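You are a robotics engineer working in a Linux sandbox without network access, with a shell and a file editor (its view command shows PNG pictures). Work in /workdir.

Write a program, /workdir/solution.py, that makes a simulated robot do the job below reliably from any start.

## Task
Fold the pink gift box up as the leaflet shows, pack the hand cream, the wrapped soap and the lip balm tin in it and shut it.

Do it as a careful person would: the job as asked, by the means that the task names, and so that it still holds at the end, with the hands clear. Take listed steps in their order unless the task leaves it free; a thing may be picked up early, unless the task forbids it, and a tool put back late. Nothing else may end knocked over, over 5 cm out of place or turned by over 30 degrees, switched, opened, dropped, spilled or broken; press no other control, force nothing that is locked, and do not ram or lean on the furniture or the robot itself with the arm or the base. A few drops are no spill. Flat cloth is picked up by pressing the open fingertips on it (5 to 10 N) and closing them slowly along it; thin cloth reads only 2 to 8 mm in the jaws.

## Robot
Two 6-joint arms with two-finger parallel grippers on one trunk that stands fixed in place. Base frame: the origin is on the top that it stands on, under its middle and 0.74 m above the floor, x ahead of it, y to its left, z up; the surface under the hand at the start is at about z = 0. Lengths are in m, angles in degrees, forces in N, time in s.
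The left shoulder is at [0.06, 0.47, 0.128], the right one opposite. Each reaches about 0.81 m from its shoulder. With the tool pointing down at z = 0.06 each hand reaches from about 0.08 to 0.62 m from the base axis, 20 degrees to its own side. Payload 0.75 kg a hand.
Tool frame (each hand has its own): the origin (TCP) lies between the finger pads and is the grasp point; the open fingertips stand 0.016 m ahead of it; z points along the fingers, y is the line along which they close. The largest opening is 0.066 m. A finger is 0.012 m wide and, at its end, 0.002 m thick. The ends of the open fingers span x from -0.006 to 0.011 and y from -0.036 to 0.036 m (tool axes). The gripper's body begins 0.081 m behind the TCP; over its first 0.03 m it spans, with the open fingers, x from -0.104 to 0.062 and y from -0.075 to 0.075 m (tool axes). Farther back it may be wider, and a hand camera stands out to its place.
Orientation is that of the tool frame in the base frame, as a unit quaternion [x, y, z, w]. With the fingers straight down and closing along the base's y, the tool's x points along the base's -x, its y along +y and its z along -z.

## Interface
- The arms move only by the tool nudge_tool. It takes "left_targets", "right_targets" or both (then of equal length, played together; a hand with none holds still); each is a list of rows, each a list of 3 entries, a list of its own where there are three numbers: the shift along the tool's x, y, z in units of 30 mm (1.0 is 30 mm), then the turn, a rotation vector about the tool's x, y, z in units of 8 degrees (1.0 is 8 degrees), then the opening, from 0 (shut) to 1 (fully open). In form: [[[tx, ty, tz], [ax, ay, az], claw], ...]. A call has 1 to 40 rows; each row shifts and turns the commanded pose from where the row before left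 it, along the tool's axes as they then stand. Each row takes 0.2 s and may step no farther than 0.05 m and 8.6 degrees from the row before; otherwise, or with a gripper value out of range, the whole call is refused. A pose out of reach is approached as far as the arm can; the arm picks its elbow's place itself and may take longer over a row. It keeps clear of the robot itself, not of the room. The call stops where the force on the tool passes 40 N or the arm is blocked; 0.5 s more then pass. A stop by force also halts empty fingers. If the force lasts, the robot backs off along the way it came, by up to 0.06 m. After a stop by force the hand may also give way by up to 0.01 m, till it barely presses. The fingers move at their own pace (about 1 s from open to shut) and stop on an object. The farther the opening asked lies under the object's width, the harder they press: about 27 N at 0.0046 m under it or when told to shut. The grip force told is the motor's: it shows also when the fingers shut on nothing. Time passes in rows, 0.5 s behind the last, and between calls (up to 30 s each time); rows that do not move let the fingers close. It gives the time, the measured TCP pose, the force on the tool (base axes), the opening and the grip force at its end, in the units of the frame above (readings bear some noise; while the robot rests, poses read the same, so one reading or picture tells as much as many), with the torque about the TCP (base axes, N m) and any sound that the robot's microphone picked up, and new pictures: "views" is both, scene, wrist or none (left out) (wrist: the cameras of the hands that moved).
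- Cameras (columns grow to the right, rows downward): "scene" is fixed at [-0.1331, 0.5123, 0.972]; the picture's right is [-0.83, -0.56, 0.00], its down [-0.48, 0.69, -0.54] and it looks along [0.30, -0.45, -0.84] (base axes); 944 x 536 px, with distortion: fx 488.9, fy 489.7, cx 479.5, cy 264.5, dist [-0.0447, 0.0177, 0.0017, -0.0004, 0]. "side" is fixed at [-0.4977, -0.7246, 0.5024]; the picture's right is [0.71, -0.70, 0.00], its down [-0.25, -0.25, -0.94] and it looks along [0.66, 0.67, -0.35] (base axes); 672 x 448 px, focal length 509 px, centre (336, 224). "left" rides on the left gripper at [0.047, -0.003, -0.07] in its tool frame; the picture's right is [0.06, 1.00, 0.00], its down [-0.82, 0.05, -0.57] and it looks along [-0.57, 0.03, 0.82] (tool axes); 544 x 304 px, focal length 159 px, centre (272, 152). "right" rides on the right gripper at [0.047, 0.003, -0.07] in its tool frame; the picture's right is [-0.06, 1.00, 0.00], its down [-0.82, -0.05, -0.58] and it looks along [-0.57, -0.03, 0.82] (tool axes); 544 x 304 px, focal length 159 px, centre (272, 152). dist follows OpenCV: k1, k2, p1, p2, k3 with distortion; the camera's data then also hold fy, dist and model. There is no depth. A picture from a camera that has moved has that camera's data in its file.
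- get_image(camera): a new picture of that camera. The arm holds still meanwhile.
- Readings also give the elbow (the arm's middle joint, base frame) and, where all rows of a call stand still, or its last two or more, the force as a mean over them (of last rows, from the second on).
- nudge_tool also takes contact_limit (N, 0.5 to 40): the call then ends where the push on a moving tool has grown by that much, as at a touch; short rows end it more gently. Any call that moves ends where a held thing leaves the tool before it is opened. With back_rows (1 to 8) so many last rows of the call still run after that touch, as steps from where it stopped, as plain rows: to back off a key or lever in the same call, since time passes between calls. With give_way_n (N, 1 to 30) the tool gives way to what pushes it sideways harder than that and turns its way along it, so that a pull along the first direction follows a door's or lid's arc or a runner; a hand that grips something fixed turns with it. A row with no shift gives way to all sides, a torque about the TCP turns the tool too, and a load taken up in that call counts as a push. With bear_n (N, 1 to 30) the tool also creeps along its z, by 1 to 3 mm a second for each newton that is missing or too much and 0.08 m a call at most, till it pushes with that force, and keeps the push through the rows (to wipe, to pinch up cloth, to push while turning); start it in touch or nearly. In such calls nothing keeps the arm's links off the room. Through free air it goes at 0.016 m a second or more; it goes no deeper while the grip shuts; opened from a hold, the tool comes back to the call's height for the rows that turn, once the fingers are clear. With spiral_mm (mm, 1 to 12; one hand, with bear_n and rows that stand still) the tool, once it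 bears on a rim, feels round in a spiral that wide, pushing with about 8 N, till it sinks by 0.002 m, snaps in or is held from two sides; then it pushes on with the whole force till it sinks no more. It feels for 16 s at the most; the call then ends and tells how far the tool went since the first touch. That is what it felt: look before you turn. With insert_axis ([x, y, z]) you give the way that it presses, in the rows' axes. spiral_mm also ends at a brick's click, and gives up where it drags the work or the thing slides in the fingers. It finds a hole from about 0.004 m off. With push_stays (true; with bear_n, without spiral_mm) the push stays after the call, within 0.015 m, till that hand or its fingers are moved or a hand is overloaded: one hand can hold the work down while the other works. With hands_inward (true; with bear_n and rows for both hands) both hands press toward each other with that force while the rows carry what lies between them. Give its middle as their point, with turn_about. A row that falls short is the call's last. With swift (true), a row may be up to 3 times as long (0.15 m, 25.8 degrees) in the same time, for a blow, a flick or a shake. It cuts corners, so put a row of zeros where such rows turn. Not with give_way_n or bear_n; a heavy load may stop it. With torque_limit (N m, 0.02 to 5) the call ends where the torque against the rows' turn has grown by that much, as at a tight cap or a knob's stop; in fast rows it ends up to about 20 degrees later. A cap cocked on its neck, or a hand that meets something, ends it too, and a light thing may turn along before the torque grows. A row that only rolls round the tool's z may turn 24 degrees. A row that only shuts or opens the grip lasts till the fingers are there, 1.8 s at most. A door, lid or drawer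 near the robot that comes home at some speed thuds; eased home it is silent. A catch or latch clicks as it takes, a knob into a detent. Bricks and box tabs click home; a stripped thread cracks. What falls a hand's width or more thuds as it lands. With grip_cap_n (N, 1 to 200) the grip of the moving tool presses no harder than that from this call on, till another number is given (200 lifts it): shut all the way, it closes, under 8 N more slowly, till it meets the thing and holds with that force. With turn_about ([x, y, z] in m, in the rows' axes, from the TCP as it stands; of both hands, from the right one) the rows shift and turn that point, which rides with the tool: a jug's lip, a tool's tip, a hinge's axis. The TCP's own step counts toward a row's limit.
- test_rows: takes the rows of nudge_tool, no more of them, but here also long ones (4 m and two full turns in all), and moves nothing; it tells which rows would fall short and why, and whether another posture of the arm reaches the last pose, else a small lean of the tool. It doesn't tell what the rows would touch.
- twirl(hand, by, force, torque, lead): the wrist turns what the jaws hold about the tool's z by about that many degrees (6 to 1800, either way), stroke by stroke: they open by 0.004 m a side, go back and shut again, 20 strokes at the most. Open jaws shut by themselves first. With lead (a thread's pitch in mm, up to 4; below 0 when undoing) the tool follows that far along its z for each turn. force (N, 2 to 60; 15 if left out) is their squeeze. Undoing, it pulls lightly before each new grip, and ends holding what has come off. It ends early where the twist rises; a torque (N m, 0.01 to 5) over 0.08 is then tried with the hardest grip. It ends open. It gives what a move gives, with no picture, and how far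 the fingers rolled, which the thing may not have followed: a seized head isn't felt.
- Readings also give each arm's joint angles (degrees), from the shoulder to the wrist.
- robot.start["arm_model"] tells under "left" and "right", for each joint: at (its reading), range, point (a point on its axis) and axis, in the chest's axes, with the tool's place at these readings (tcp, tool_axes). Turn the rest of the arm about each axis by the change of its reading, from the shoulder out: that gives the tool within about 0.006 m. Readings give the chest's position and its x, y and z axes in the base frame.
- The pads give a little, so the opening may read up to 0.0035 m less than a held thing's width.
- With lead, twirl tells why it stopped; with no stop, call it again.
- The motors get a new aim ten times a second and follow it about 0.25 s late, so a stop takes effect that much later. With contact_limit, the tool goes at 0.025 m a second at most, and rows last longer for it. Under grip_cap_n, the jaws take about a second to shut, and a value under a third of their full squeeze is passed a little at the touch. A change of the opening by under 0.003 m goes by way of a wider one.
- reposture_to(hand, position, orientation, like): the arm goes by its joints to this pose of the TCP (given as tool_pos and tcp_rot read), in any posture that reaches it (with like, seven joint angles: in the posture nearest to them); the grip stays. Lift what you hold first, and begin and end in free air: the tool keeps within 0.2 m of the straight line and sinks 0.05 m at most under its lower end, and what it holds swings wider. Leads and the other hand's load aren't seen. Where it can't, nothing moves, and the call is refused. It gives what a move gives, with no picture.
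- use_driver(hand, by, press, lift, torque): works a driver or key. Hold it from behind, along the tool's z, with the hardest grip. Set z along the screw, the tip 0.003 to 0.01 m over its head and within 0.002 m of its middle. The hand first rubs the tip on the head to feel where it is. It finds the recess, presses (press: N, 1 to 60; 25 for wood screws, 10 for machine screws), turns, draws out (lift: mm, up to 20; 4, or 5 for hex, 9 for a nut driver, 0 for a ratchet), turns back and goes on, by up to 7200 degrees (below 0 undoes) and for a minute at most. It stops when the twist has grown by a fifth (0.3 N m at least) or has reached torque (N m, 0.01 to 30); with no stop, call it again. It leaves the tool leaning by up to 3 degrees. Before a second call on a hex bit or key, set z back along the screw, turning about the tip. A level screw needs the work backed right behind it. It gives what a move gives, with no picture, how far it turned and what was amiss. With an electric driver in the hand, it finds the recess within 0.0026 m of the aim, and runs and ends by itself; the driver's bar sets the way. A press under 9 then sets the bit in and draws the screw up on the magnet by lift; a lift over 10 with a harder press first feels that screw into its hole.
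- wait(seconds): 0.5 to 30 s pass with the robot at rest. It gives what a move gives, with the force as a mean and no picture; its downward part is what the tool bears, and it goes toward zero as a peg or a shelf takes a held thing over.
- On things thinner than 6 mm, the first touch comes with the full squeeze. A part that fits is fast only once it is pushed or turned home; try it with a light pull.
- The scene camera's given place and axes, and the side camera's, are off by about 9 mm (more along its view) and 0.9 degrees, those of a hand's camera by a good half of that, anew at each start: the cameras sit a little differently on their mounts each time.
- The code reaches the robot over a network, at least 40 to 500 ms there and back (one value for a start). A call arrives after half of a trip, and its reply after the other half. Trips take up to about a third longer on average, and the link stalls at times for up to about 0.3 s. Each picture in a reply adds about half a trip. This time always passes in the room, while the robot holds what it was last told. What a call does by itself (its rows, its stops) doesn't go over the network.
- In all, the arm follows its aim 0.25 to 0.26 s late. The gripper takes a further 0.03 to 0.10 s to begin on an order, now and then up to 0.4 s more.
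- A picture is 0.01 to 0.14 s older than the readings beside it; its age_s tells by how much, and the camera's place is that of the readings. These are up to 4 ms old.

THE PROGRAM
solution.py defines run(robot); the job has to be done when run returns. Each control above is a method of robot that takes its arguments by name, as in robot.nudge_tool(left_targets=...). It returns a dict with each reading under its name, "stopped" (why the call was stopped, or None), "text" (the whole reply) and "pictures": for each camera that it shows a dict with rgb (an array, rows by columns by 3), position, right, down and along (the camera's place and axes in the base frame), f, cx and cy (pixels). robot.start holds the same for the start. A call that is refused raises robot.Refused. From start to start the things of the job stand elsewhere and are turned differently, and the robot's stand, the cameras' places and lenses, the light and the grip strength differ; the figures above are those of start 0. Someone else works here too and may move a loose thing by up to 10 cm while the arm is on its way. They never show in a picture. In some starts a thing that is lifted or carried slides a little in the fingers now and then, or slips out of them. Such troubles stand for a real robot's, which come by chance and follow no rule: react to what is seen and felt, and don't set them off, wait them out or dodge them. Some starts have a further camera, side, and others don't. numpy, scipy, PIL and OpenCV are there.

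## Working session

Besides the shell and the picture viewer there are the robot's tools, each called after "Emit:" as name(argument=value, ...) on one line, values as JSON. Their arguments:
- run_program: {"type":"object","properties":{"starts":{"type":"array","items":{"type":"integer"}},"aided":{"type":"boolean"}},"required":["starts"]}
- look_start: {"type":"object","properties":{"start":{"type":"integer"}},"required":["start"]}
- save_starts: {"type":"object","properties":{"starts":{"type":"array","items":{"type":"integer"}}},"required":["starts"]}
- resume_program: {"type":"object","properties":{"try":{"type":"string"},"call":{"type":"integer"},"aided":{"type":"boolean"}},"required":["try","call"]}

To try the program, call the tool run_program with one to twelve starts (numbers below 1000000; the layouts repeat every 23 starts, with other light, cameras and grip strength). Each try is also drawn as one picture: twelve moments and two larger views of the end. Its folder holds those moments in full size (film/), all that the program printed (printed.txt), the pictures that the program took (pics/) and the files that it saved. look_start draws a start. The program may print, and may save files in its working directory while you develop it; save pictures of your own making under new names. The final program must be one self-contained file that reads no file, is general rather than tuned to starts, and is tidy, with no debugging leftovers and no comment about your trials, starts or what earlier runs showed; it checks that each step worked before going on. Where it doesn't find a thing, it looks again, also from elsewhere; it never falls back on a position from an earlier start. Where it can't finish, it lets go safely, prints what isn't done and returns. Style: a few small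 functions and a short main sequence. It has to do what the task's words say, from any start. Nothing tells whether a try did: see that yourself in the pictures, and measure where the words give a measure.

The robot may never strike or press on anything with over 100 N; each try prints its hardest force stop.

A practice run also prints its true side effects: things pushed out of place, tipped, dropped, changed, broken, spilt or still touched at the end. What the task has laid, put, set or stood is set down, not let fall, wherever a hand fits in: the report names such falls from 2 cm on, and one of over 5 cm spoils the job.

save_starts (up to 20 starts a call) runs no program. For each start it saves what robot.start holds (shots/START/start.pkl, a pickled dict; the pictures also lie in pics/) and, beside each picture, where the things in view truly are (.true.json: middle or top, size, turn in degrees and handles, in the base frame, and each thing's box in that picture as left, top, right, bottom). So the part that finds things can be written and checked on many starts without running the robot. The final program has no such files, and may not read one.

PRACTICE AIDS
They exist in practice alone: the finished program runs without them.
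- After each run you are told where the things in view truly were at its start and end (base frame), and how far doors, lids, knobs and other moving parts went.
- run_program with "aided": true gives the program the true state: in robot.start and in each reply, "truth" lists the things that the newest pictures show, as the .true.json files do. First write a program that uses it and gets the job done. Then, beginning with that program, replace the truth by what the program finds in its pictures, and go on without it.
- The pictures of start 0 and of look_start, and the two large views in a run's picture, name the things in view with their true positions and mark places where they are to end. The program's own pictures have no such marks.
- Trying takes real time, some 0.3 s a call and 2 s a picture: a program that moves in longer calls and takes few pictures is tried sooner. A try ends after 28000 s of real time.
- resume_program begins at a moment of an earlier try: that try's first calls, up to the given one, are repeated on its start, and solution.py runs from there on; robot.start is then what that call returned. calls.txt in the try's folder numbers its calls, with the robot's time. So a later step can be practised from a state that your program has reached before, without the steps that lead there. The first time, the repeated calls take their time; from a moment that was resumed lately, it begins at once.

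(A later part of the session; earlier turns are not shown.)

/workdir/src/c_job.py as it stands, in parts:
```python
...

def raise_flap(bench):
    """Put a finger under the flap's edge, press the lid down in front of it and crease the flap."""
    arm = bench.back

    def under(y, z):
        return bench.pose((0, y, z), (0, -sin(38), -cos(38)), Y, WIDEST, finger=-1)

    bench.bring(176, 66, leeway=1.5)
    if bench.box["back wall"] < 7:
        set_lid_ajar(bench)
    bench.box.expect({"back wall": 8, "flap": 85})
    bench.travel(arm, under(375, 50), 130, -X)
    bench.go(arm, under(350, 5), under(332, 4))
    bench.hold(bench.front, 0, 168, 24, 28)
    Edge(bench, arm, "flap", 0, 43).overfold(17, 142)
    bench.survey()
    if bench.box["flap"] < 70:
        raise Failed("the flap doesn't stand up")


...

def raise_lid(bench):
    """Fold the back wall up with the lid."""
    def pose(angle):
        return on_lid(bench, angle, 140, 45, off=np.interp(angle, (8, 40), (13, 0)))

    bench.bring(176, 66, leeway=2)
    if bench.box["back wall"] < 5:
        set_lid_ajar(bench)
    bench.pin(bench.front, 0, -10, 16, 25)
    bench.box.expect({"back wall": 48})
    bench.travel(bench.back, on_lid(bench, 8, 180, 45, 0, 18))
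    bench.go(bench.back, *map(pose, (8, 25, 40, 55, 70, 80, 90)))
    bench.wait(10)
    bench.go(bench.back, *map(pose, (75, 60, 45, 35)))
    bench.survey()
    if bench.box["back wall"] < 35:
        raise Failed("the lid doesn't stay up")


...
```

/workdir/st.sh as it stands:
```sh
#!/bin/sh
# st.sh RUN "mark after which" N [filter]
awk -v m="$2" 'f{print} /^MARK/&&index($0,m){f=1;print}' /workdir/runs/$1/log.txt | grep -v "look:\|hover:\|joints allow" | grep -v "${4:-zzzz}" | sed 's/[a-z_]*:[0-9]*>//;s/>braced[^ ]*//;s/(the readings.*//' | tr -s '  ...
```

```bash
cd /workdir && for r in 8 18 5 0; do echo == $r; W=150 ./st.sh 065_start$r "fold the far wing" 19 "pin\|wait\|set_lid" | sed 's/raise_flap//' | sed -n '2,11p'; done; grep -m1 -B1 "out of reach" runs/065_start0/log.txt | cut -c1-300
```

```text
== 8
 look 201 1 err [ 2.5 -3.1 -0.1] IW 114/99 RW 126/100
 look 209 2 err [ 2.1 -1.9 -0.4] FW 86/90 IW 114/99 BW 13/13 RW 125/100
 . 210 travel:703 B[ 0 349 70] e[-3.4 2.4 0. ] w66.2 f[0 0 2] 
 . 211 :1049 B[ 0 306 24] e[-1.7 1.7 -1. ] w66.2 f[2 3 1] L=-2 box[172, 82, 3, 180, 1]
 . 212 hold:717>travel:703 F[ 0 168 25] e[2.2 0.5 0.5] w0.0 f[0 1 1] 
 . 213 hold:718 F[ 0 168 5] e[2.8 0.4 2.9] w0.0 f[-3 14 22] L=0 box[172, 79, 20, 180, 13]
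 . 214 overfold:898 B[ 0 265 34] e[-2.6 1. -1. ] w29.6 f[0 2 0] 
 . 215 overfold:900 
 . 216 overfold:901 B[ 0 289 90] e[-2.5 1.2 -1.4] w55.1 f[ 1 -1 -2] box[172, 81, 20, 180, 12]
 look 220 2 err [ 2.6 -2.3 -0.4] FW 84/90 IW 115/99 BW 13/13 F 0/0 RW 124/100
== 18
 look 179 1 err [ 1.4 1.9 -1. ] FW 86/90 WT 63/80 IW 115/99 RW 124/100
 look 187 2 err [ 2.3 3.5 -0.4] FW 85/90 WT 62/80 IW 115/99 BW 14/15 RFE 75/90 RW 122/100
 . 188 travel:703 B[ 0 349 70] e[ 1.2 -1.1 -0. ] w65.8 f[1 1 2] L=-1
 . 189 :1049 B[ 0 306 24] e[ 1.2 -0.9 -1.4] w65.8 f[-2 4 0] box[171, -79, 5, 1, 2]
 . 190 hold:717>travel:703 F[ 0 168 25] e[-4. -0.1 1. ] w0.0 f[0 2 2] box[171, -79, 7, 1, 3]
 . 191 hold:718 F[ 0 168 5] e[-4.4 0.3 5.6] w0.0 f[ 1 16 22] box[171, -76, 22, 1, 14]
 . 192 overfold:898 B[ 0 265 34] e[ 2. -2.6 -1.8] w30.4 f[-1 1 2] 
 . 193 overfold:900 box[171, -78, 22, 1, 14]
 . 194 overfold:901 B[ 0 289 90] e[ 0.1 -2. -0.7] w55.1 f[ 1 -1 -3] 
 look 198 2 err [ 2.1 2. -0.7] FW 83/90 WT 62/80 IW 115/99 BW 13/14 F 3/0 LFE 70/90 RFE 71/90 RW 120/100
== 5
 look 174 1 err [-2.5 -1.5 0.1] IW 113/99
 look 182 2 err [-1.9 -0.6 -0.3] IW 114/99 BW 13/14
 . 183 travel:703 B[ 0 349 70] e[ 0.3 1.6 -0.4] w65.6 f[1 0 1] 
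 . 184 :1049 B[ 0 306 24] e[-1.1 -0.3 -1.4] w65.6 f[2 2 1] L=-2 box[177, 72, 2, 179, 0]
 . 185 hold:717>travel:703 F[ 0 168 25] e[ 2.5 -1.1 1.7] w0.0 f[0 1 2] 
 . 186 hold:718 F[ 0 168 5] e[ 2.8 -1.1 4.5] w0.0 f[-4 13 24] F=12 L=0 box[177, 70, 21, 179, 13]
 . 187 overfold:898 B[ 0 265 34] e[-1.5 -1.3 -0.9] w29.7 f[1 2 4] F=140
 . 188 overfold:900 
 . 189 overfold:901 B[ 0 289 90] e[ 0.4 0.6 -0.8] w54.5 f[-1 -1 -3] F=84 box[177, 72, 21, 179, 13]
 look 193 2 err [-3. -1.5 -0.1] IW 114/99 BW 13/13 F 85/84
== 0
 look 179 1 err [-2.9 -1.1 0.7] IW 114/99
 look 187 2 err [-2.2 -0.6 1. ] IW 115/99 BW 13/14
 . 188 travel:703 B[ 0 349 70] e[-0.3 0.1 1.3] w66.1 f[0 0 1] 
 . 189 :1049 B[ 0 306 24] e[-0.7 33. 29.2] w66.1 f[0 0 2] 
 > 189 right hand out of reach, approached as far as the arm can: row 3 (row 3: the arm would meet the robot's body; short by 0.006 m and 0.0 degrees)
!! Trying to fold the flap: a pose was out of reach
 . 190 back_off:807 F[ -2 -21 170] e[ 0.5 -0.5 0.2] w65.9 f[ 1 -4 -2] 
 . 191 back_off:808 F[ -2 -21 170] e[ 0.4 -0.2 0.4] w65.9 f[ 1 -4 -2] 
 . 192 anchor:216 
 . 193 back_off:807 B[ -1 339 53] e[ 0.9 0.4 -1. ] w66.1 f[0 1 1] 
  . 189 raise_flap:1049   B[  0 306  24] e[-0.7 33.  29.2] w66.1 f[0 0 2] 
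   > 189 right hand out of reach, approached as far as the arm can: row 3 (row 3: the arm would meet the robot's body; short by 0.006 m and 0.0 degrees)
```

```bash
cd /workdir && W=165 ./st.sh 065_start5 "fold the flap" 75 "pin\|travel" | sed 's/raise_lid//;s/pack:/:/' | sed -n '2,62p'; echo;  W=165 ./st.sh 065_start13 "fold up the back wall" 32 "pin\|travel\|anchor\|back_off" | sed 's/raise_lid//;s/pack:/:/' | cut -c1-150 | head -24
```

```text
 look 197 1 err [-3.1 -2.9 -0.1] IW 114/99
 . 199 :1075 B[ 0 88 192] e[-1.5 0.2 -2.9] w0.2 f[ 1 3 -1] L=11
 . 200 :1076 BW=84 L=9
 . 201 :1077 B[ 0 244 107] e[-1. -0.2 1.7] w0.2 f[-1 -2 0] L=0
 look 206 2 err [-1.7 -0.7 -0. ] IW 114/99 BW 37/38
MARK fold up the back wall call 206 t 592.0 real 821
 . 208 bring:799>tow:789 F[ 0 -85 49] e[ 1.4 -2. 0. ] w29.7 f[ 0 0 -3] box[180, -6, 2, 180, 0]
 . 209 bring:799>tow:789 F[ 0 -85 80] e[ 1.4 -2.2 -0.6] w29.7 f[ 0 0 -2] 
 look 214 2 err [-2.2 0.8 -0.4] IW 114/99
 . 215 is_packed:1114 left 
 find green False
 . 217 approach:1097 left 
 find green True [230. 257. 80. 9.] err [-3.1 0.4]
 . 218 approach:1100 F[ -50 -263 70] e[ 1.6 -0.5 1.1] w63.6 f[1 0 2] 
 . 219 approach:1097 left 
 find green True [231. 258. 82. 9.] err [-2.3 1.4]
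 . 220 approach:1100 F[ -51 -264 70] e[ 1.3 -1.2 0.1] w63.6 f[ 1 -2 -1] 
 . 221 :1122 F[ -51 -264 13] e[ 0.3 -1.9 0.4] w28.2 f[2 0 6] 
 . 222 :1128 F[ -51 -264 39] e[-0.1 -1. 0.3] w28.2 f[ 1 0 -3] cream[233, 255, 44, -99, 0]
 . 223 :1128 F[ 0 36 69] e[ 0.3 -1.5 2.7] w28.2 f[ 2 -5 -1] cream[183, -41, 75, -1, 0]
 . 224 :1128 F[ 0 36 6] e[ 1.7 -1.7 3.6] w28.2 f[-1 0 13] cream[182, -40, 13, -1, 0]
 . 225 :1129 F[ 0 36 75] e[ 1.1 -2.2 1.8] w40.0 f[ 0 0 -2] 
 look 230 2 err [-2.4 0.3 -0.3] IW 114/99 RW 104/99
 . 231 is_packed:1114 left 
 find green True [181. -45. -1. 2.] err [-1.1 -4.9]
MARK pack the hand cream call 231 t 649.4 real 886
 . 232 is_packed:1114 left 
 find purple False
 . 234 approach:1097 left 
 find purple True [159. 268. 81. 9.] err [-2.2 0.2]
 . 235 approach:1100 F[ 20 -274 70] e[-0.6 -1. 1.2] w64.4 f[-1 3 0] 
 . 236 approach:1097 left 
 find purple True [159. 269. 81. 9.] err [-2.5 1. ]
 . 237 approach:1100 F[ 21 -275 70] e[-1.3 -1.6 0. ] w64.4 f[-1 3 0] 
 . 238 :1122 F[ 21 -275 13] e[-0.4 -2.2 1.1] w43.1 f[0 1 6] 
 . 239 :1128 F[ 21 -275 39] e[ 0. -1.7 0.3] w43.1 f[ 0 0 -3] soap[161, 267, 44, -99, 0]
 . 240 :1128 F[-31 -26 69] e[ 0.3 -1.6 1.2] w43.1 f[ 2 -4 -1] soap[215, 20, 73, -1, 0]
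 . 241 :1128 F[-31 -26 6] e[ 1.5 -2.1 3.8] w43.1 f[-2 -2 14] soap[214, 22, 12, 0, 0]
 . 242 :1129 F[-31 -26 75] e[ 0.7 -1.1 0.5] w55.4 f[ 0 0 -1] 
 look 247 2 err [-2.7 0.6 0. ] IW 114/99 RW 105/99
 . 248 is_packed:1114 left 
 find purple True [214. 20. 179. 2.] err [-0. -3.3]
MARK pack the soap call 248 t 681.1 real 916
 . 249 is_packed:1114 left 
 find gold False
 . 251 approach:1097 left 
 find gold True [ 84. 282. 90. 9.] err [-2. 2.2]
 . 252 approach:1100 F[ 94 -287 70] e[-1.5 -1.5 1.6] w63.5 f[ 0 3 -1] 
 . 253 approach:1097 left 
 find gold True [ 84. 280. 90. 9.] err [-2.4 0.2]
 . 254 approach:1100 F[ 95 -285 70] e[-0.1 -1.3 0.3] w63.5 f[ 0 -3 0] 
 . 255 :1122 F[ 95 -285 13] e[ 1.7 -1.4 0.5] w51.0 f[ 1 1 10] board[162, 268, 5, -99, 0]
 . 256 :1128 F[ 95 -285 39] e[ 0.4 -1. -0.5] w51.0 f[ 0 -1 -4] tin[86, 279, 43, -99, 0]
 . 257 :1128 F[ 40 -20 69] e[-0.8 -2.5 1.6] w51.0 f[ 1 -4 -1] tin[144, 17, 74, -9, 0]
 . 258 :1128 F[ 40 -20 6] e[ 1.1 -3. 3.3] w51.0 f[-2 -2 12] tin[142, 19, 12, -9, 0]
 . 259 :1129 F[ 40 -20 75] e[ 1.5 -2.3 0.5] w62.8 f[ 1 0 -2] box[181, -3, 2, -180, 0] cream[183, -40, 13, 1, 0] soap[214, 24, 13, 0, 0]
 look 264 2 err [-2.7 0.1 0.2] IW 114/99 RW 106/99
 . 265 is_packed:1114 left 
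 find gold False
!! Trying to pack the lip balm: it is not in its place
 . 266 back_off:807 F[ -2 -88 170] e[ 0.1 -2.9 1.4] w65.9 f[-1 4 0] 

MARK fold up the back wall call 228 t 653.6 real 930
 . 230 bring:799>tow:789 F[ 0 -85 49] e[ 0.4 -3.3 0.3] w30.1 f[-1 0 -2] box[179, -5, 2, 180, 0]
 . 231 bring:799>tow:789 F[ 0 -85 80] e[ 1. -3.6 0.8] w30.1 f[ 0 1 -2] 
 look 236 2 err [ 1.2 -0.4 0. ] IW 114/99 RW 126/99
 . 237 is_packed:1114 left 
 find green False
 . 239 approach:1097 left 
 find green True [218. 286. 92. 9.] err [ 1.1 -0.3]
 . 240 approach:1100 F[ -38 -291 70] e[ 1.4 -2.8 -0.5] w64.1 f[-2 3 0] 
 . 241 approach:1097 left 
 find green True [220. 286. 93. 9.] err [ 2.9 -0.1]
 . 242 approach:1100 F[ -40 -291 70] e[ 0.7 -3.9 -0.4] w64.1 f[ 1 -2 0] 
 . 243 :1122 F[ -40 -291 13] e[ 2.3 -2.3 0.1] w28.3 f[ 2 0 12] soap[150, 283, 19, -88, 0] tin[74, 280, 19, -88, 0] board[148, 283, 5, -88, 0]
 . 244 :1128 F[ -40 -291 39] e[ 0.8 -2.9 -1.8] w28.3 f[ 0 -1 -3] cream[217, 286, 43, -87, 0]
 . 245 :1128 F[ 0 36 69] e[-0.5 -3.3 -2. ] w28.3 f[ 1 -4 0] cream[183, -38, 73, 1, 0]
 . 246 :1128 F[ 0 36 6] e[ 0.8 -3.7 1.1] w28.3 f[-1 1 12] cream[182, -38, 13, 0, 0]
 . 247 :1129 F[ 0 36 75] e[ 1.1 -2.1 0.1] w40.7 f[ 0 0 -2] 
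 look 252 2 err [ 0.8 -1.4 -0.1] IW 114/99 RW 126/99
 . 253 is_packed:1114 left 
 find green False
!! Trying to pack the hand cream: it is not in its place
 look 264 2 err [ 0.7 -0.1 -0. ] IW 114/99 RW 127/99
 . 265 is_packed:1114 left 
 find green False
```

```bash
cd /workdir && ls && cat src/c_job.py
```

```text
__pycache__
dev
dry.py
dry2.py
leaf.py
lg.sh
lst.py
lst2.py
m0.png
m1.png
mk.sh
mont.py
pics
runs
shots
sm.sh
solution.py
src
st.sh
start0
t.png


# ---------------------------------------------------------------- working at the box

def chained(start, way):
    """The way with each pose in whichever of its two half turns follows on from the pose before."""
    poses = [start]
    for pose in way:
        poses.append(pose if np.sum(pose.axes[:, :2] * poses[-1].axes[:, :2]) > 0 else pose.half_turned())
    return poses[1:]


def drawn_back(arm, height):
    """The hand's aim drawn back along the fingers to this height, and set more upright if the arm needs that."""
    pose = arm.aim.shifted(arm.aim.axes[:, 2] / arm.aim.axes[2, 2] * max(0, height - arm.aim.tips[2]))
    for _ in range(4):
        if not arm.reaches(pose):
            pose.axes = Rotation.from_rotvec(np.cross(Z, pose.axes[:, 2]) / 4).as_matrix() @ pose.axes
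    return pose


def route(arm, goal, height, eye=None):
    """A way up, across and down to the goal, which ends with the camera toward eye or the arm's own end."""
    if goal.axes[:, 0] @ (vec(-0.3, np.sign(SHOULDER[arm.side][1]), 0) if eye is None else eye) < 0:
        goal = goal.half_turned()
    first, last = drawn_back(arm, height), goal.shifted(Z * max(0, height - goal.tips[2]))
    way = [arm.aim.shifted(0 * Z), first]
    for part in (1 / 3, 2 / 3):
        way.append(first.toward(last, part))
        way[-1].axes = arm.tool((1 - part) * arm.joints(first) + part * arm.joints(last))[:3, :3]
    return way + [last, goal]


class Bench:
    """The arms, the cameras and the box. The front arm faces the front wall, the back arm the lid."""

    def __init__(self, robot):
        self.robot, self.arms, self.box = robot, Arms(robot), Box(200, 0)
        self.front, self.back, self.inward = self.arms.left, self.arms.right, 1
        self.cameras = {arm: HandCamera(arm, robot.start["pictures"][arm.side]) for arm in (self.front, self.back)}
        self.scene_pose = self.surveyed = None
        self.locked = False

    def orient(self):
        """Deal out the arms' roles. Inward is the sign of the box's x on the side of the trunk."""
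        self.inward = 1 if cos(self.box.state[2]) < 0 else -1
        self.front, self.back = (self.arms.left, self.arms.right)[::self.inward]
        self.front.room_behind = 65

    def end(self, arm):
        """The sign of the box's y at this arm's end."""
        return 1 if arm is self.back else -1

    def pose(self, at, down, across, gap=0, force=0 * X, finger=0):
        """A pose given in the box's axes, with the jaws' middle or one finger (1 or -1) at that point."""
        z, axes = unit(down), self.box.pose[:3, :3]
        y = unit(across - z * (z @ across))
        return Pose(moved(self.box.pose, vec(*at) + finger * y * gap / 2),
                    axes @ np.column_stack([np.cross(y, z), y, z]), gap, axes @ force)

    def go(self, arm, *way, pace=10):
        self.arms.move({arm: chained(arm.aim, way)}, pace)

    def together(self, *pairs, pace=10):
        """Move both hands through pairs of poses, the front hand's first."""
        self.arms.move({arm: chained(arm.aim, way) for arm, way in zip((self.front, self.back), zip(*pairs))}, pace)

    def braced(self, arm, *way, pace=10):
        """Move one hand while the other, which holds the box down, leans against its push."""
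        held = (self.front if arm is self.back else self.back).aim
        self.together(*[(Pose(held.tips, held.axes, held.gap, held.force * Z - pose.force * vec(0.5, 0.5, 0)),
                         pose)[::self.end(arm)] for pose in way], pace=pace)

    def travel(self, arm, goal, height=90, eye=None):
        self.arms.move({arm: route(arm, goal, height, eye)}, 30)

    def hover(self, places, lean=0, tilt=0, turn=0):
        """Hold each hand of places open at its point, whose y is counted toward the front arm."""
        ways = {}
        for arm, (x, y, z) in places.items():
            own = np.sign(SHOULDER[arm.side][1])
            axes = rot(X, -own * lean) @ rot(Y, tilt) @ rot(Z, own * turn) @ np.column_stack([own * Y, own * X, -Z])
            ways[arm] = route(arm, Pose((x, y * self.inward, z), axes, WIDEST), min(z, 100), axes[:, 0])
        self.arms.move(ways, 30)

    def hold(self, arm, x, y, force, lean=35):
        """Pin the card to the table at this point."""
        down, z = (0, -self.end(arm) * sin(lean), -cos(lean)), 3 + 5 * sin(lean)
        self.travel(arm, self.pose((x, y, z + 20), down, X), 110)
        self.go(arm, self.pose((x, y, z + 1), down, X), self.pose((x, y, z), down, X, 0, -force * Z), pace=6)

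    def park(self):
        self.hover({self.front: (320, 330, 200), self.back: (320, -330, 200)})

    def wait(self, seconds):
        self.arms.call("wait", seconds=seconds)

    def picture(self, camera):
        return View(self.arms.call("get_image", camera=camera)["pictures"][camera])

    def view(self, arm=None):
        """A new, calibrated view from this arm's camera or, with none, from the scene camera."""
        if arm:
            return self.cameras[arm].place(self.picture(arm.side))
        view = self.picture("scene")
        view.place(self.scene_pose, self.box.pose[:3, 3], 2.5, 0.3)
        return view

    def look(self, *arms):
        """Find the box anew, and tell how far it has moved."""
        before = self.box.state[:3].copy()
        if not self.box.track([self.view(arm) for arm in (None, *arms)]):
            raise Failed("the box can't be made out")
        return np.linalg.norm((self.box.state[:3] - before) * vec(1, 1, 2))

    def survey(self):
        """Look at the box with both hands above it, unless that has just been done."""
        if self.surveyed == (self.front.aim, self.back.aim):
            return
        if self.box["back wall"] < 25:
            self.hover({self.front: (180, 85, 170), self.back: (180, -295, 170)})
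        else:
            self.hover({self.back: (180, -305, 110)}, 11)
            self.hover({self.front: (180, 85, 170)})
        self.look(self.front, self.back)
        self.surveyed = self.front.aim, self.back.aim

    def pin(self, arm, *where):
        """Hold the box down, and make sure with the other hand's camera that it lies where it lay."""
        self.hold(arm, *where)
        if self.look(self.front if arm is self.back else self.back) > 15:
            raise Failed("the box has moved")

    def slide(self, way):
        """Shift and turn the box with both hands pressed on it."""
        def presses(z, force=0):
            return [self.pose((0, spot, z), (0, -0.25 * np.sign(spot), -1), X, 0, -force * Z)
                    for spot in (-110 if self.box["front wall"] < 5 else -50, 170)]

        for arm, pose in zip((self.front, self.back), presses(25)):
            self.travel(arm, pose, 110)
        pairs = [presses(5), presses(4, 8), presses(4, 8)]
        for _ in range(4):
            self.box.state[:3] += way / 4
            pairs.append(presses(4, 8))
            for last, new in zip(*pairs[-2:]):
                last.force = new.force = 4.5 * unit(new.tips - last.tips) - 8 * Z
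        self.together(*pairs, presses(5), presses(30), pace=6)

    def astride(self, z, gap=0, force=0):
        """The pose that has the upright front wall between the jaws."""
        return self.pose((0, -84.8, z), -Z, Y, gap, -force * Z)

    def tow(self, way):
        """Shift and turn the box by its front wall."""
        self.travel(self.front, self.astride(70, 36), 110, -X)
        poses = [self.astride(30, 36), *[self.astride(30)] * 4]
        for _ in range(4):
            self.box.state[:3] += way / 4
            poses.append(self.astride(30, 0, 2))
        self.go(self.front, *poses, *[self.astride(30, 30)] * 3, self.astride(80, 30), pace=7)

    def bring(self, x, y, leeway=1.0):
        """Put the box in this place, square between the arms."""
        for tries in range(5):
            self.survey()
            way = vec(x, y * self.inward, 90 + 90 * self.inward) - self.box.state[:3]
            way[2] = (way[2] + 180) % 360 - 180
            if np.all(abs(way) < vec(6, 9, 3) * (leeway + tries / 4)):
                return
            (self.tow if self.locked else self.slide)(way)
        raise Failed("the box doesn't slide into place")

    def back_off(self):
        """Let go of whatever the hands are on and draw them back."""
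        for arm in (self.front, self.back):
            loose = Pose(arm.aim.tips, arm.aim.axes, min(arm.width + 10, WIDEST))
            try:
                self.go(arm, arm.aim.shifted(0 * Z), loose, loose)
                self.go(arm, drawn_back(arm, min(arm.aim.tips[2] + 60, 150)))
                self.arms.anchor(arm)
            except (Failed, self.robot.Refused) as trouble:
                print(f"The {arm.side} hand is not free: {trouble}")


# ---------------------------------------------------------------- the steps

def find_blank(bench):
    """Find the flat box in a picture of the scene camera, and give that view."""
    box, view, fits = bench.box, bench.picture("scene"), []
    rough = box.search(view, range(0, 360, 10), 300)
    for box.state in (rough[0], next(state for state in rough if cos(state[2] - rough[0][2]) < 0)):
        box.state, tried = box.search(view, range(-9, 10, 3), 40)[0], copy.copy(view)
        fits.append((box.fit([tried], np.r_[30, 30, 10, np.zeros(len(PANELS))]), box.state, tried))
    agree, box.state, view = max(fits, key=lambda fit: fit[0])
    if agree < 150:
        bench.park()
        raise Failed("the flat box is not in view")
    return view


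def take_bearings(bench):
    """Find the flat box, and calibrate the arms and the cameras on it."""
    box, scene = bench.box, find_blank(bench)
    scene_from_box = np.linalg.inv(box.pose) @ scene.pose
    bench.orient()
    shots = {bench.back: [], bench.front: []}
    for arm in shots:
        arm.recalibrate(np.zeros(6))
    for x, y, z, *stance in ((180, -90, 180, 0, 0, 0), (250, -130, 130, 20, 0, 25), (240, -10, 150, 0, 10, -20),
                             (130, 0, 130, -5, -10, 60), (130, -70, 110, 10, 0, -10), (200, -130, 140, 5, -15, 80)):
        bench.hover({bench.front: (x, y + 160, z), bench.back: (x, y - 160, z)}, *stance)
        for arm in shots:
            shots[arm].append(bench.picture(arm.side))
    scene = find_blank(bench)
    if np.linalg.norm((np.linalg.inv(box.pose) @ scene.pose @ np.linalg.inv(scene_from_box))[:2, 3]) > 6:
        raise Failed("the box has moved")
    scene_from_box = np.linalg.inv(box.pose) @ scene.pose
    shots = {bench.cameras[arm]: views for arm, views in shots.items()}
    for camera, views in shots.items():
        camera.find_mount(views)
    calibrate(box, shots, (55, 40, 30, 20, 14, 9, 6, 4, 3))
    calibrate(box, shots, (12, 8, 5, 4, 3, 3))
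    bench.scene_pose = box.pose @ scene_from_box


class Edge:
    """The free edge of a panel that lies on the table, which a hand swings up about its crease."""

    def __init__(self, bench, arm, panel, y, width):
        _, crease, self.out, _ = PANELS[panel]
        self.bench, self.arm, self.pivot, self.width = bench, arm, crease + vec(0, y, 1.5), width

    def at(self, angle):
        """The edge's lower corner, and the directions outward along the panel and across it."""
        along, across = self.out * cos(angle) + Z * sin(angle), Z * cos(angle) - self.out * sin(angle)
        return self.pivot + self.width * along - 1.5 * across, along, across

    def pry(self, push):
        """Press the shut fingers against the cut edge and lift it, so that it stays clear of the table."""
        bench, arm, out, sideways, z = self.bench, self.arm, self.out, abs(self.out[0]) * Y, 1

        def pose(angle, lift=0, push=0, off=1, above=0):
            corner, along, across = self.at(angle)
            return bench.pose(corner + off * out + (z + above) * Z, 0.07 * out - Z - 0.21 * sideways,
                              out + 0.09 * sideways, 0, lift * across - push * along)

        bench.travel(arm, pose(0, off=10, above=20), 80)
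        bench.go(arm, pose(0, off=9, above=6), pose(0, -5, off=9), pace=5)
        z += arm.settle()
        bench.braced(arm, pose(0, -9, 4, 9), pose(0, -9, 4), pose(0, -9, push), pace=3)
        bench.braced(arm, *[pose(angle, 200 / self.width * min(1, angle / 15), push) for angle in np.linspace(0, 45, 5)], pace=4)
        bench.braced(arm, pose(45), pose(35, off=17))

    def hooked(self, angle, lift=0, off=0, above=0):
        """The pose that has the inside of one open finger behind the edge."""
        lean, gap = np.interp(angle, (60, 120), (20, 48)), np.interp(angle, (45, 110), (WIDEST, 30))
        corner, along, across = self.at(angle)
        down = -self.out * sin(lean) - Z * cos(lean)
        point = corner + 11 * (down if angle + lean < 90 else -along) + off * self.out + above * Z
        return self.bench.pose(point, down, Z * sin(lean) - self.out * cos(lean), gap, lift * across, 1)

    def reach_behind(self, angle):
        self.bench.travel(self.arm, self.hooked(angle, off=14, above=25), self.arm.aim.tips[2])
        self.bench.go(self.arm, self.hooked(angle, off=12), pace=6)

    def overfold(self, start, to):
        """Card springs back, so fold it far beyond square and keep it there for a while."""
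        angles = [start, *(angle for angle in (30, 45, 65, 80, 90, 110, 130) if start < angle < to), to]
        self.bench.go(self.arm, *[self.hooked(angle, 160 / self.width) for angle in angles],
                      self.hooked(to, 320 / self.width), pace=6)
        self.bench.wait(12)
        self.bench.go(self.arm, *map(self.hooked, (120, 90, 65)), self.hooked(65, above=50))


def stand_up(bench, panel, y, width, push, to, least):
    """Crease a panel with the back hand so that it stands upright."""
    edge, angle = Edge(bench, bench.back, panel, y, width), bench.box[panel]
    bench.box.expect({panel: 90})
    if angle < 10:
        edge.pry(push)
    edge.reach_behind(max(17, angle - 15))
    edge.overfold(max(17, angle - 15), to + 6 * (angle > 65))
    bench.survey()
    if bench.box[panel] < least:
        raise Failed(f"the {panel} doesn't stand up")


def named(sign, panel):
    return ("left " if sign < 0 else "right ") + panel


def raise_side(bench, near):
    """Fold up the side near the trunk (1) or far from it (-1)."""
    sign = near * bench.inward
    bench.bring(*((200, -55) if near > 0 else (165, -75)))
    bench.pin(bench.front, -sign * (25 + 20 * near), 32 + 10 * near, 24)
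    for ear in ("front ear", "back ear"):
        bench.box[named(sign, ear)] = -15
    stand_up(bench, named(sign, "side"), 64, 51, 12, 155 + 3 * near, 83)


def turn_ear(bench, arm, sign):
    """Pinch an ear from above, twist it far inward and bring it back to square."""
    end = bench.end(arm)

    def pose(angle, gap=0, above=0, off=0):
        along = rot(Z, end * sign * angle) @ (end * Y)
        across = np.cross(Z, along)
        return bench.pose(vec(87 * sign, 83.2 * end - 1.6, 38 + above) + 32 * along - off * end * sign * across, -Z, across, gap)

    way = [pose(0, 56, 30, 8), pose(0, 56, 0, 8), pose(0), pose(0), pose(0), *map(pose, np.linspace(19, 153, 8))]
    way = min((chained(first, way) for first in (way[0], way[0].half_turned())),
              key=lambda way: abs(np.unwrap([arm.joints(pose)[5] for pose in way], period=360)).max())
    bench.travel(arm, way[0], 90, way[0].axes[:, 0])
    bench.go(arm, *way[1:])
    bench.wait(8)
    bench.go(arm, *map(pose, (132, 111, 90)), pose(90, 24), pose(90, 24), pose(90, 24, 30))


def turn_ears(bench, which):
    arm, holder, y = (bench.back, bench.front, -110) if which == "back" else (bench.front, bench.back, 115)
    ears = {sign: named(sign, which + " ear") for sign in (bench.inward, -bench.inward)}
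    bench.bring(200, -55, leeway=2.5)
    bench.pin(holder, 0, y, 12)
    for sign, ear in ears.items():
        if bench.box[ear] < 60:
            bench.box.expect({ear: 90})
            turn_ear(bench, arm, sign)
    bench.survey()
    if min(bench.box[ear] for ear in ears.values()) < 60:
        raise Failed("an ear sticks out")


def roll_front(bench):
    """Raise the front wall, and roll the inner wall over the ears till both lie between the jaws."""
    arm, start = bench.front, max(11, bench.box["front wall"] - 10)
    edge = Edge(bench, arm, "front wall", 0, 108)

    def behind(angle, off=2):
        lean, (corner, along, across) = np.interp(angle, (45, 90), (0, 18)), edge.at(angle)
        depth = 18 * (vec(0, sin(24), -cos(24)) if angle < 50 else -along)
        return bench.pose(corner + depth - off * Y, (0, sin(lean), -cos(lean)), Y, 0, 1.5 * across)

    def rolled(angle):
        lean = np.interp(angle, (90, 160), (30, 0))
        along, across = vec(0, sin(angle), cos(angle)), vec(0, cos(angle), -sin(angle))
        return bench.pose(vec(0, -83, 52) + 40 * along, (0, sin(lean), -cos(lean)), vec(0, cos(lean), sin(lean)),
                          min(WIDEST, (40 * sin(angle) + 10) / cos(lean)), 3 * across, -1)

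    flat = bench.box["front wall"] < 9
    bench.box.expect({"front wall": 90, "wall top": 80, "inner wall": 100})
    if flat:
        edge.pry(9)
        bench.go(arm, behind(30, 24), behind(start, 22))
    else:
        bench.travel(arm, behind(start, 30), 120)
    bench.go(arm, *[behind(angle) for angle in (start, 25, 45, 65, 80, 90) if angle >= start], pace=8)
    bench.go(arm, *map(rolled, (20, 45, 70, 90, 110, 130, 150, 165)), pace=5)


def lock_front(bench):
    """Double the front wall over the ears and press its tabs home."""
    arm = bench.front
    bench.bring(200, -55, leeway=2.5)
    bench.pin(bench.back, 0, 50, 18)
    if bench.box["front wall"] < 72:
        roll_front(bench)
        bench.arms.clicks = 0
    else:
        bench.travel(arm, bench.astride(25, 50), 110, -X)
    bench.go(arm, *[bench.astride(17)] * 6, *[bench.astride(17, 0, 18)] * 7)
    for _ in range(6):
        if bench.arms.clicks < 2:
            bench.wait(2)
    bench.go(arm, bench.astride(18), *[bench.astride(19, 30)] * 3, bench.astride(80, 30))
    bench.box.expect({"front wall": 90})
    bench.survey()
    if bench.arms.clicks < 2 or bench.box["front wall"] < 72:
        raise Failed("the tabs don't click home")
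    bench.locked, bench.box["front wall"] = True, 90


def raise_wing(bench, near):
    sign = near * bench.inward
    bench.bring(176, 66)
    bench.pin(bench.front, -sign * (26 + 12 * near), 188, 24, 28)
    stand_up(bench, named(sign, "wing"), 240, 43, 14, 158, 85)


def set_lid_ajar(bench):
    """Lift the lid by a wing, so that it stays clear of the table."""
    arm, sign = bench.back, -bench.inward

    def pose(angle, gap=0, above=0):
        return bench.pose(vec(71 * sign, 85, above) + rot(X, angle) @ vec(0, 160, 29), (0.2 * sign, 0, -1), X, gap)

    bench.pin(bench.front, 0, 10, 14, 25)
    bench.box.expect({"back wall": 13})
    bench.travel(arm, pose(0, 40, 40))
    bench.go(arm, pose(0, 40), *map(pose, (0, 0, 0, 15, 30, 42)))
    bench.wait(6)
    bench.go(arm, pose(15), pose(15, 30), pose(15, 30), pose(15, 30, 50))
    bench.survey()
    if bench.box["back wall"] < 7:
        raise Failed("the lid still lies on the table")


def raise_flap(bench):
    """Put a finger under the flap's edge, press the lid down in front of it and crease the flap."""
    arm = bench.back

    def under(y, z):
        return bench.pose((0, y, z), (0, -sin(38), -cos(38)), Y, WIDEST, finger=-1)

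    bench.bring(176, 66, leeway=1.5)
    if bench.box["back wall"] < 7:
        set_lid_ajar(bench)
    bench.box.expect({"back wall": 8, "flap": 85})
    bench.travel(arm, under(375, 50), 130, -X)
    bench.go(arm, under(350, 5), under(332, 4))
    bench.hold(bench.front, 0, 168, 24, 28)
    Edge(bench, arm, "flap", 0, 43).overfold(17, 142)
    bench.survey()
    if bench.box["flap"] < 70:
        raise Failed("the flap doesn't stand up")


def on_lid(bench, angle, reach, lean, force=1, off=0):
    """The pose that has the shut fingers on the lid's outside, this far from its hinge, at this angle to the table."""
    along, across = vec(0, cos(angle), sin(angle)), vec(0, -sin(angle), cos(angle))
    hinge = vec(0, 85, 1.5) + rot(X, min(angle, 90)) @ (50.9 * Y)
    return bench.pose(hinge + reach * along - (3 + off) * across, (0, -sin(lean), -cos(lean)), X, 0, force * across)


def raise_lid(bench):
    """Fold the back wall up with the lid."""
    def pose(angle):
        return on_lid(bench, angle, 140, 45, off=np.interp(angle, (8, 40), (13, 0)))

    bench.bring(176, 66, leeway=2)
    if bench.box["back wall"] < 5:
        set_lid_ajar(bench)
    bench.pin(bench.front, 0, -10, 16, 25)
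    bench.box.expect({"back wall": 48})
    bench.travel(bench.back, on_lid(bench, 8, 180, 45, 0, 18))
    bench.go(bench.back, *map(pose, (8, 25, 40, 55, 70, 80, 90)))
    bench.wait(10)
    bench.go(bench.back, *map(pose, (75, 60, 45, 35)))
    bench.survey()
    if bench.box["back wall"] < 35:
        raise Failed("the lid doesn't stay up")


def over(arm, gift):
    """The pose of the open hand over a gift, leaning along it and away from the shoulder as far as the arm needs."""
    outward = np.degrees(np.arctan2(*(gift.state[:2] - SHOULDER[arm.side][:2])[::-1]))
    heading = gift.state[2] + 180 * (cos(gift.state[2] - outward) < 0)
    poses = [Pose((*gift.state[:2], 70), rot(Z, heading) @ rot(Y, 180 + lean), WIDEST) for lean in (18, 22, 26, 30, 35)]
    return next((pose for pose in poses if arm.reaches(pose.shifted(5 * Z))), poses[-1])


def approach(bench, gift):
    """Find a gift, from several places if need be, and go on till the hand's camera shows it under the hand."""
    arm = bench.front
    for x, y in ((160, 240), (180, 60), (260, 260), (90, 200), (250, 150)):
        bench.hover({arm: (x, y, 120)}, -24)
        for _ in range(4):
            if not gift.find(bench.view(arm)):
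                break
            goal, last = over(arm, gift), arm.aim
            bench.arms.move({arm: [goal]}, 20)
            if last.steps_to(goal, 10) == 1:
                return
    raise Failed("it is not in view")


def pack(bench, gift, across, along):
    """Set a gift down in the box, crosswise, this far from the middle toward the far side and the lid."""
    arm = bench.front

    def place(z, along=along):
        return moved(bench.box.pose, vec(-bench.inward * across, along, z))

    def is_packed():
        return gift.find(bench.view(arm)) and np.linalg.norm(gift.state[:2] - place(0)[:2]) < 12

    bench.bring(180, -15, leeway=2)
    if is_packed():
        return
    approach(bench, gift)
    middle, axes = gift.state[[0, 1, 3]] + 4 * Z, arm.aim.axes
    crosswise = rot(Z, bench.box.state[2] - 90 * bench.inward - np.degrees(np.arctan2(axes[1, 1], axes[0, 1]))) @ axes
    bench.go(arm, *[Pose(middle, axes, gap) for gap in (WIDEST, WIDEST, 0, 0, 0)], pace=7)
    for way in ([Pose(middle + 26 * Z, axes, 0)],
                [Pose(place(69, -130), crosswise, 0), Pose(place(69), crosswise, 0)],
                [Pose(place(14), crosswise, 0), Pose(place(6), crosswise, 0, -4 * Z)]):
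        if arm.width < 12:
            raise Failed("it is not in the hand")
        bench.arms.move({arm: way})
    bench.go(arm, *[Pose(place(z), crosswise, min(arm.width + 12, WIDEST)) for z in (7, 7, 7, 7, 75)])
    bench.survey()
    if not is_packed():
        raise Failed("it is not in its place")


def shut(bench):
    """Lower the lid, tuck its flap in behind the front wall and press it home."""
    front, back, box = bench.front, bench.back, bench.box

    def lid(angle, force=1):
        return on_lid(bench, angle, np.interp(angle, (115, 158), (135, 90)), np.interp(angle, (90, 170), (55, 20)), force)

    def finger(at, force=0 * X):
        return bench.pose(at, (0, sin(42), -cos(42)), Y, 0, force)

    def flap(angle, fold, force=0, off=0):
        return finger(vec(0, 79 - off, 52.4) + rot(X, angle) @ (163 * Y + rot(X, fold) @ (24 * Y)), force * Y)

    bench.bring(180, -15, leeway=2)
    start = box["back wall"] + box["lid"] - 13
    box.expect({"back wall": 90, "lid": 90})
    bench.travel(front, finger((0, -84, 75)), 90, -X)
    bench.go(front, finger((0, -84, 56)), finger((0, -84, 55), -10 * Z), pace=6)
    bench.go(back, *[lid(angle) for angle in (start, 55, 70, 85, 100, 115, 130, 145, 158) if angle >= start], pace=7)
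    bench.go(front, finger((0, -84, 58)), flap(158, 87, off=12), flap(158, 115, 3), pace=4)
    bench.together((flap(169, 112, 3), lid(169, 2)), pace=4)
    bench.go(front, flap(169, 90, off=20))
    bench.go(back, lid(180, 12), pace=4)
    bench.wait(25)
    bench.go(back, *[lid(angle, 0) for angle in (180, 170, 160, 140)])
    bench.wait(15)
    bench.survey()
    if box["back wall"] + box["lid"] < 177:
        raise Failed("the lid doesn't stay down")


STEPS = (("find the box", take_bearings),
         ("fold up the far side", raise_side, -1),
         ("fold up the near side", raise_side, 1),
         ("turn in the back ears", turn_ears, "back"),
         ("turn in the front ears", turn_ears, "front"),
         ("lock the front wall", lock_front),
         ("fold the near wing", raise_wing, 1),
         ("fold the far wing", raise_wing, -1),
         ("fold the flap", raise_flap),
         ("fold up the back wall", raise_lid),
         ("pack the hand cream", pack, Gift("green", 90, 30), 0, 36),
         ("pack the soap", pack, Gift("purple", 70, 44), 31, -26),
         ("pack the lip balm", pack, Gift("gold", 53, 53), -40, -20),
         ("shut the box", shut))


def attempt(bench, name, step, *arguments):
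    for _ in range(4):
        try:
            step(bench, *arguments)
            return True
        except (Failed, bench.robot.Refused) as trouble:
            print(f"Trying to {name}: {trouble}")
            bench.back_off()
    return False


def run(robot):
    bench = Bench(robot)
    for arm in (bench.front, bench.back):
        bench.arms.anchor(arm)
    for i, step in enumerate(STEPS):
        if not attempt(bench, *step):
            print("Not done:", "; ".join(name for name, *_ in STEPS[i:]))
            return
    print("The box is folded, packed and shut.")
```

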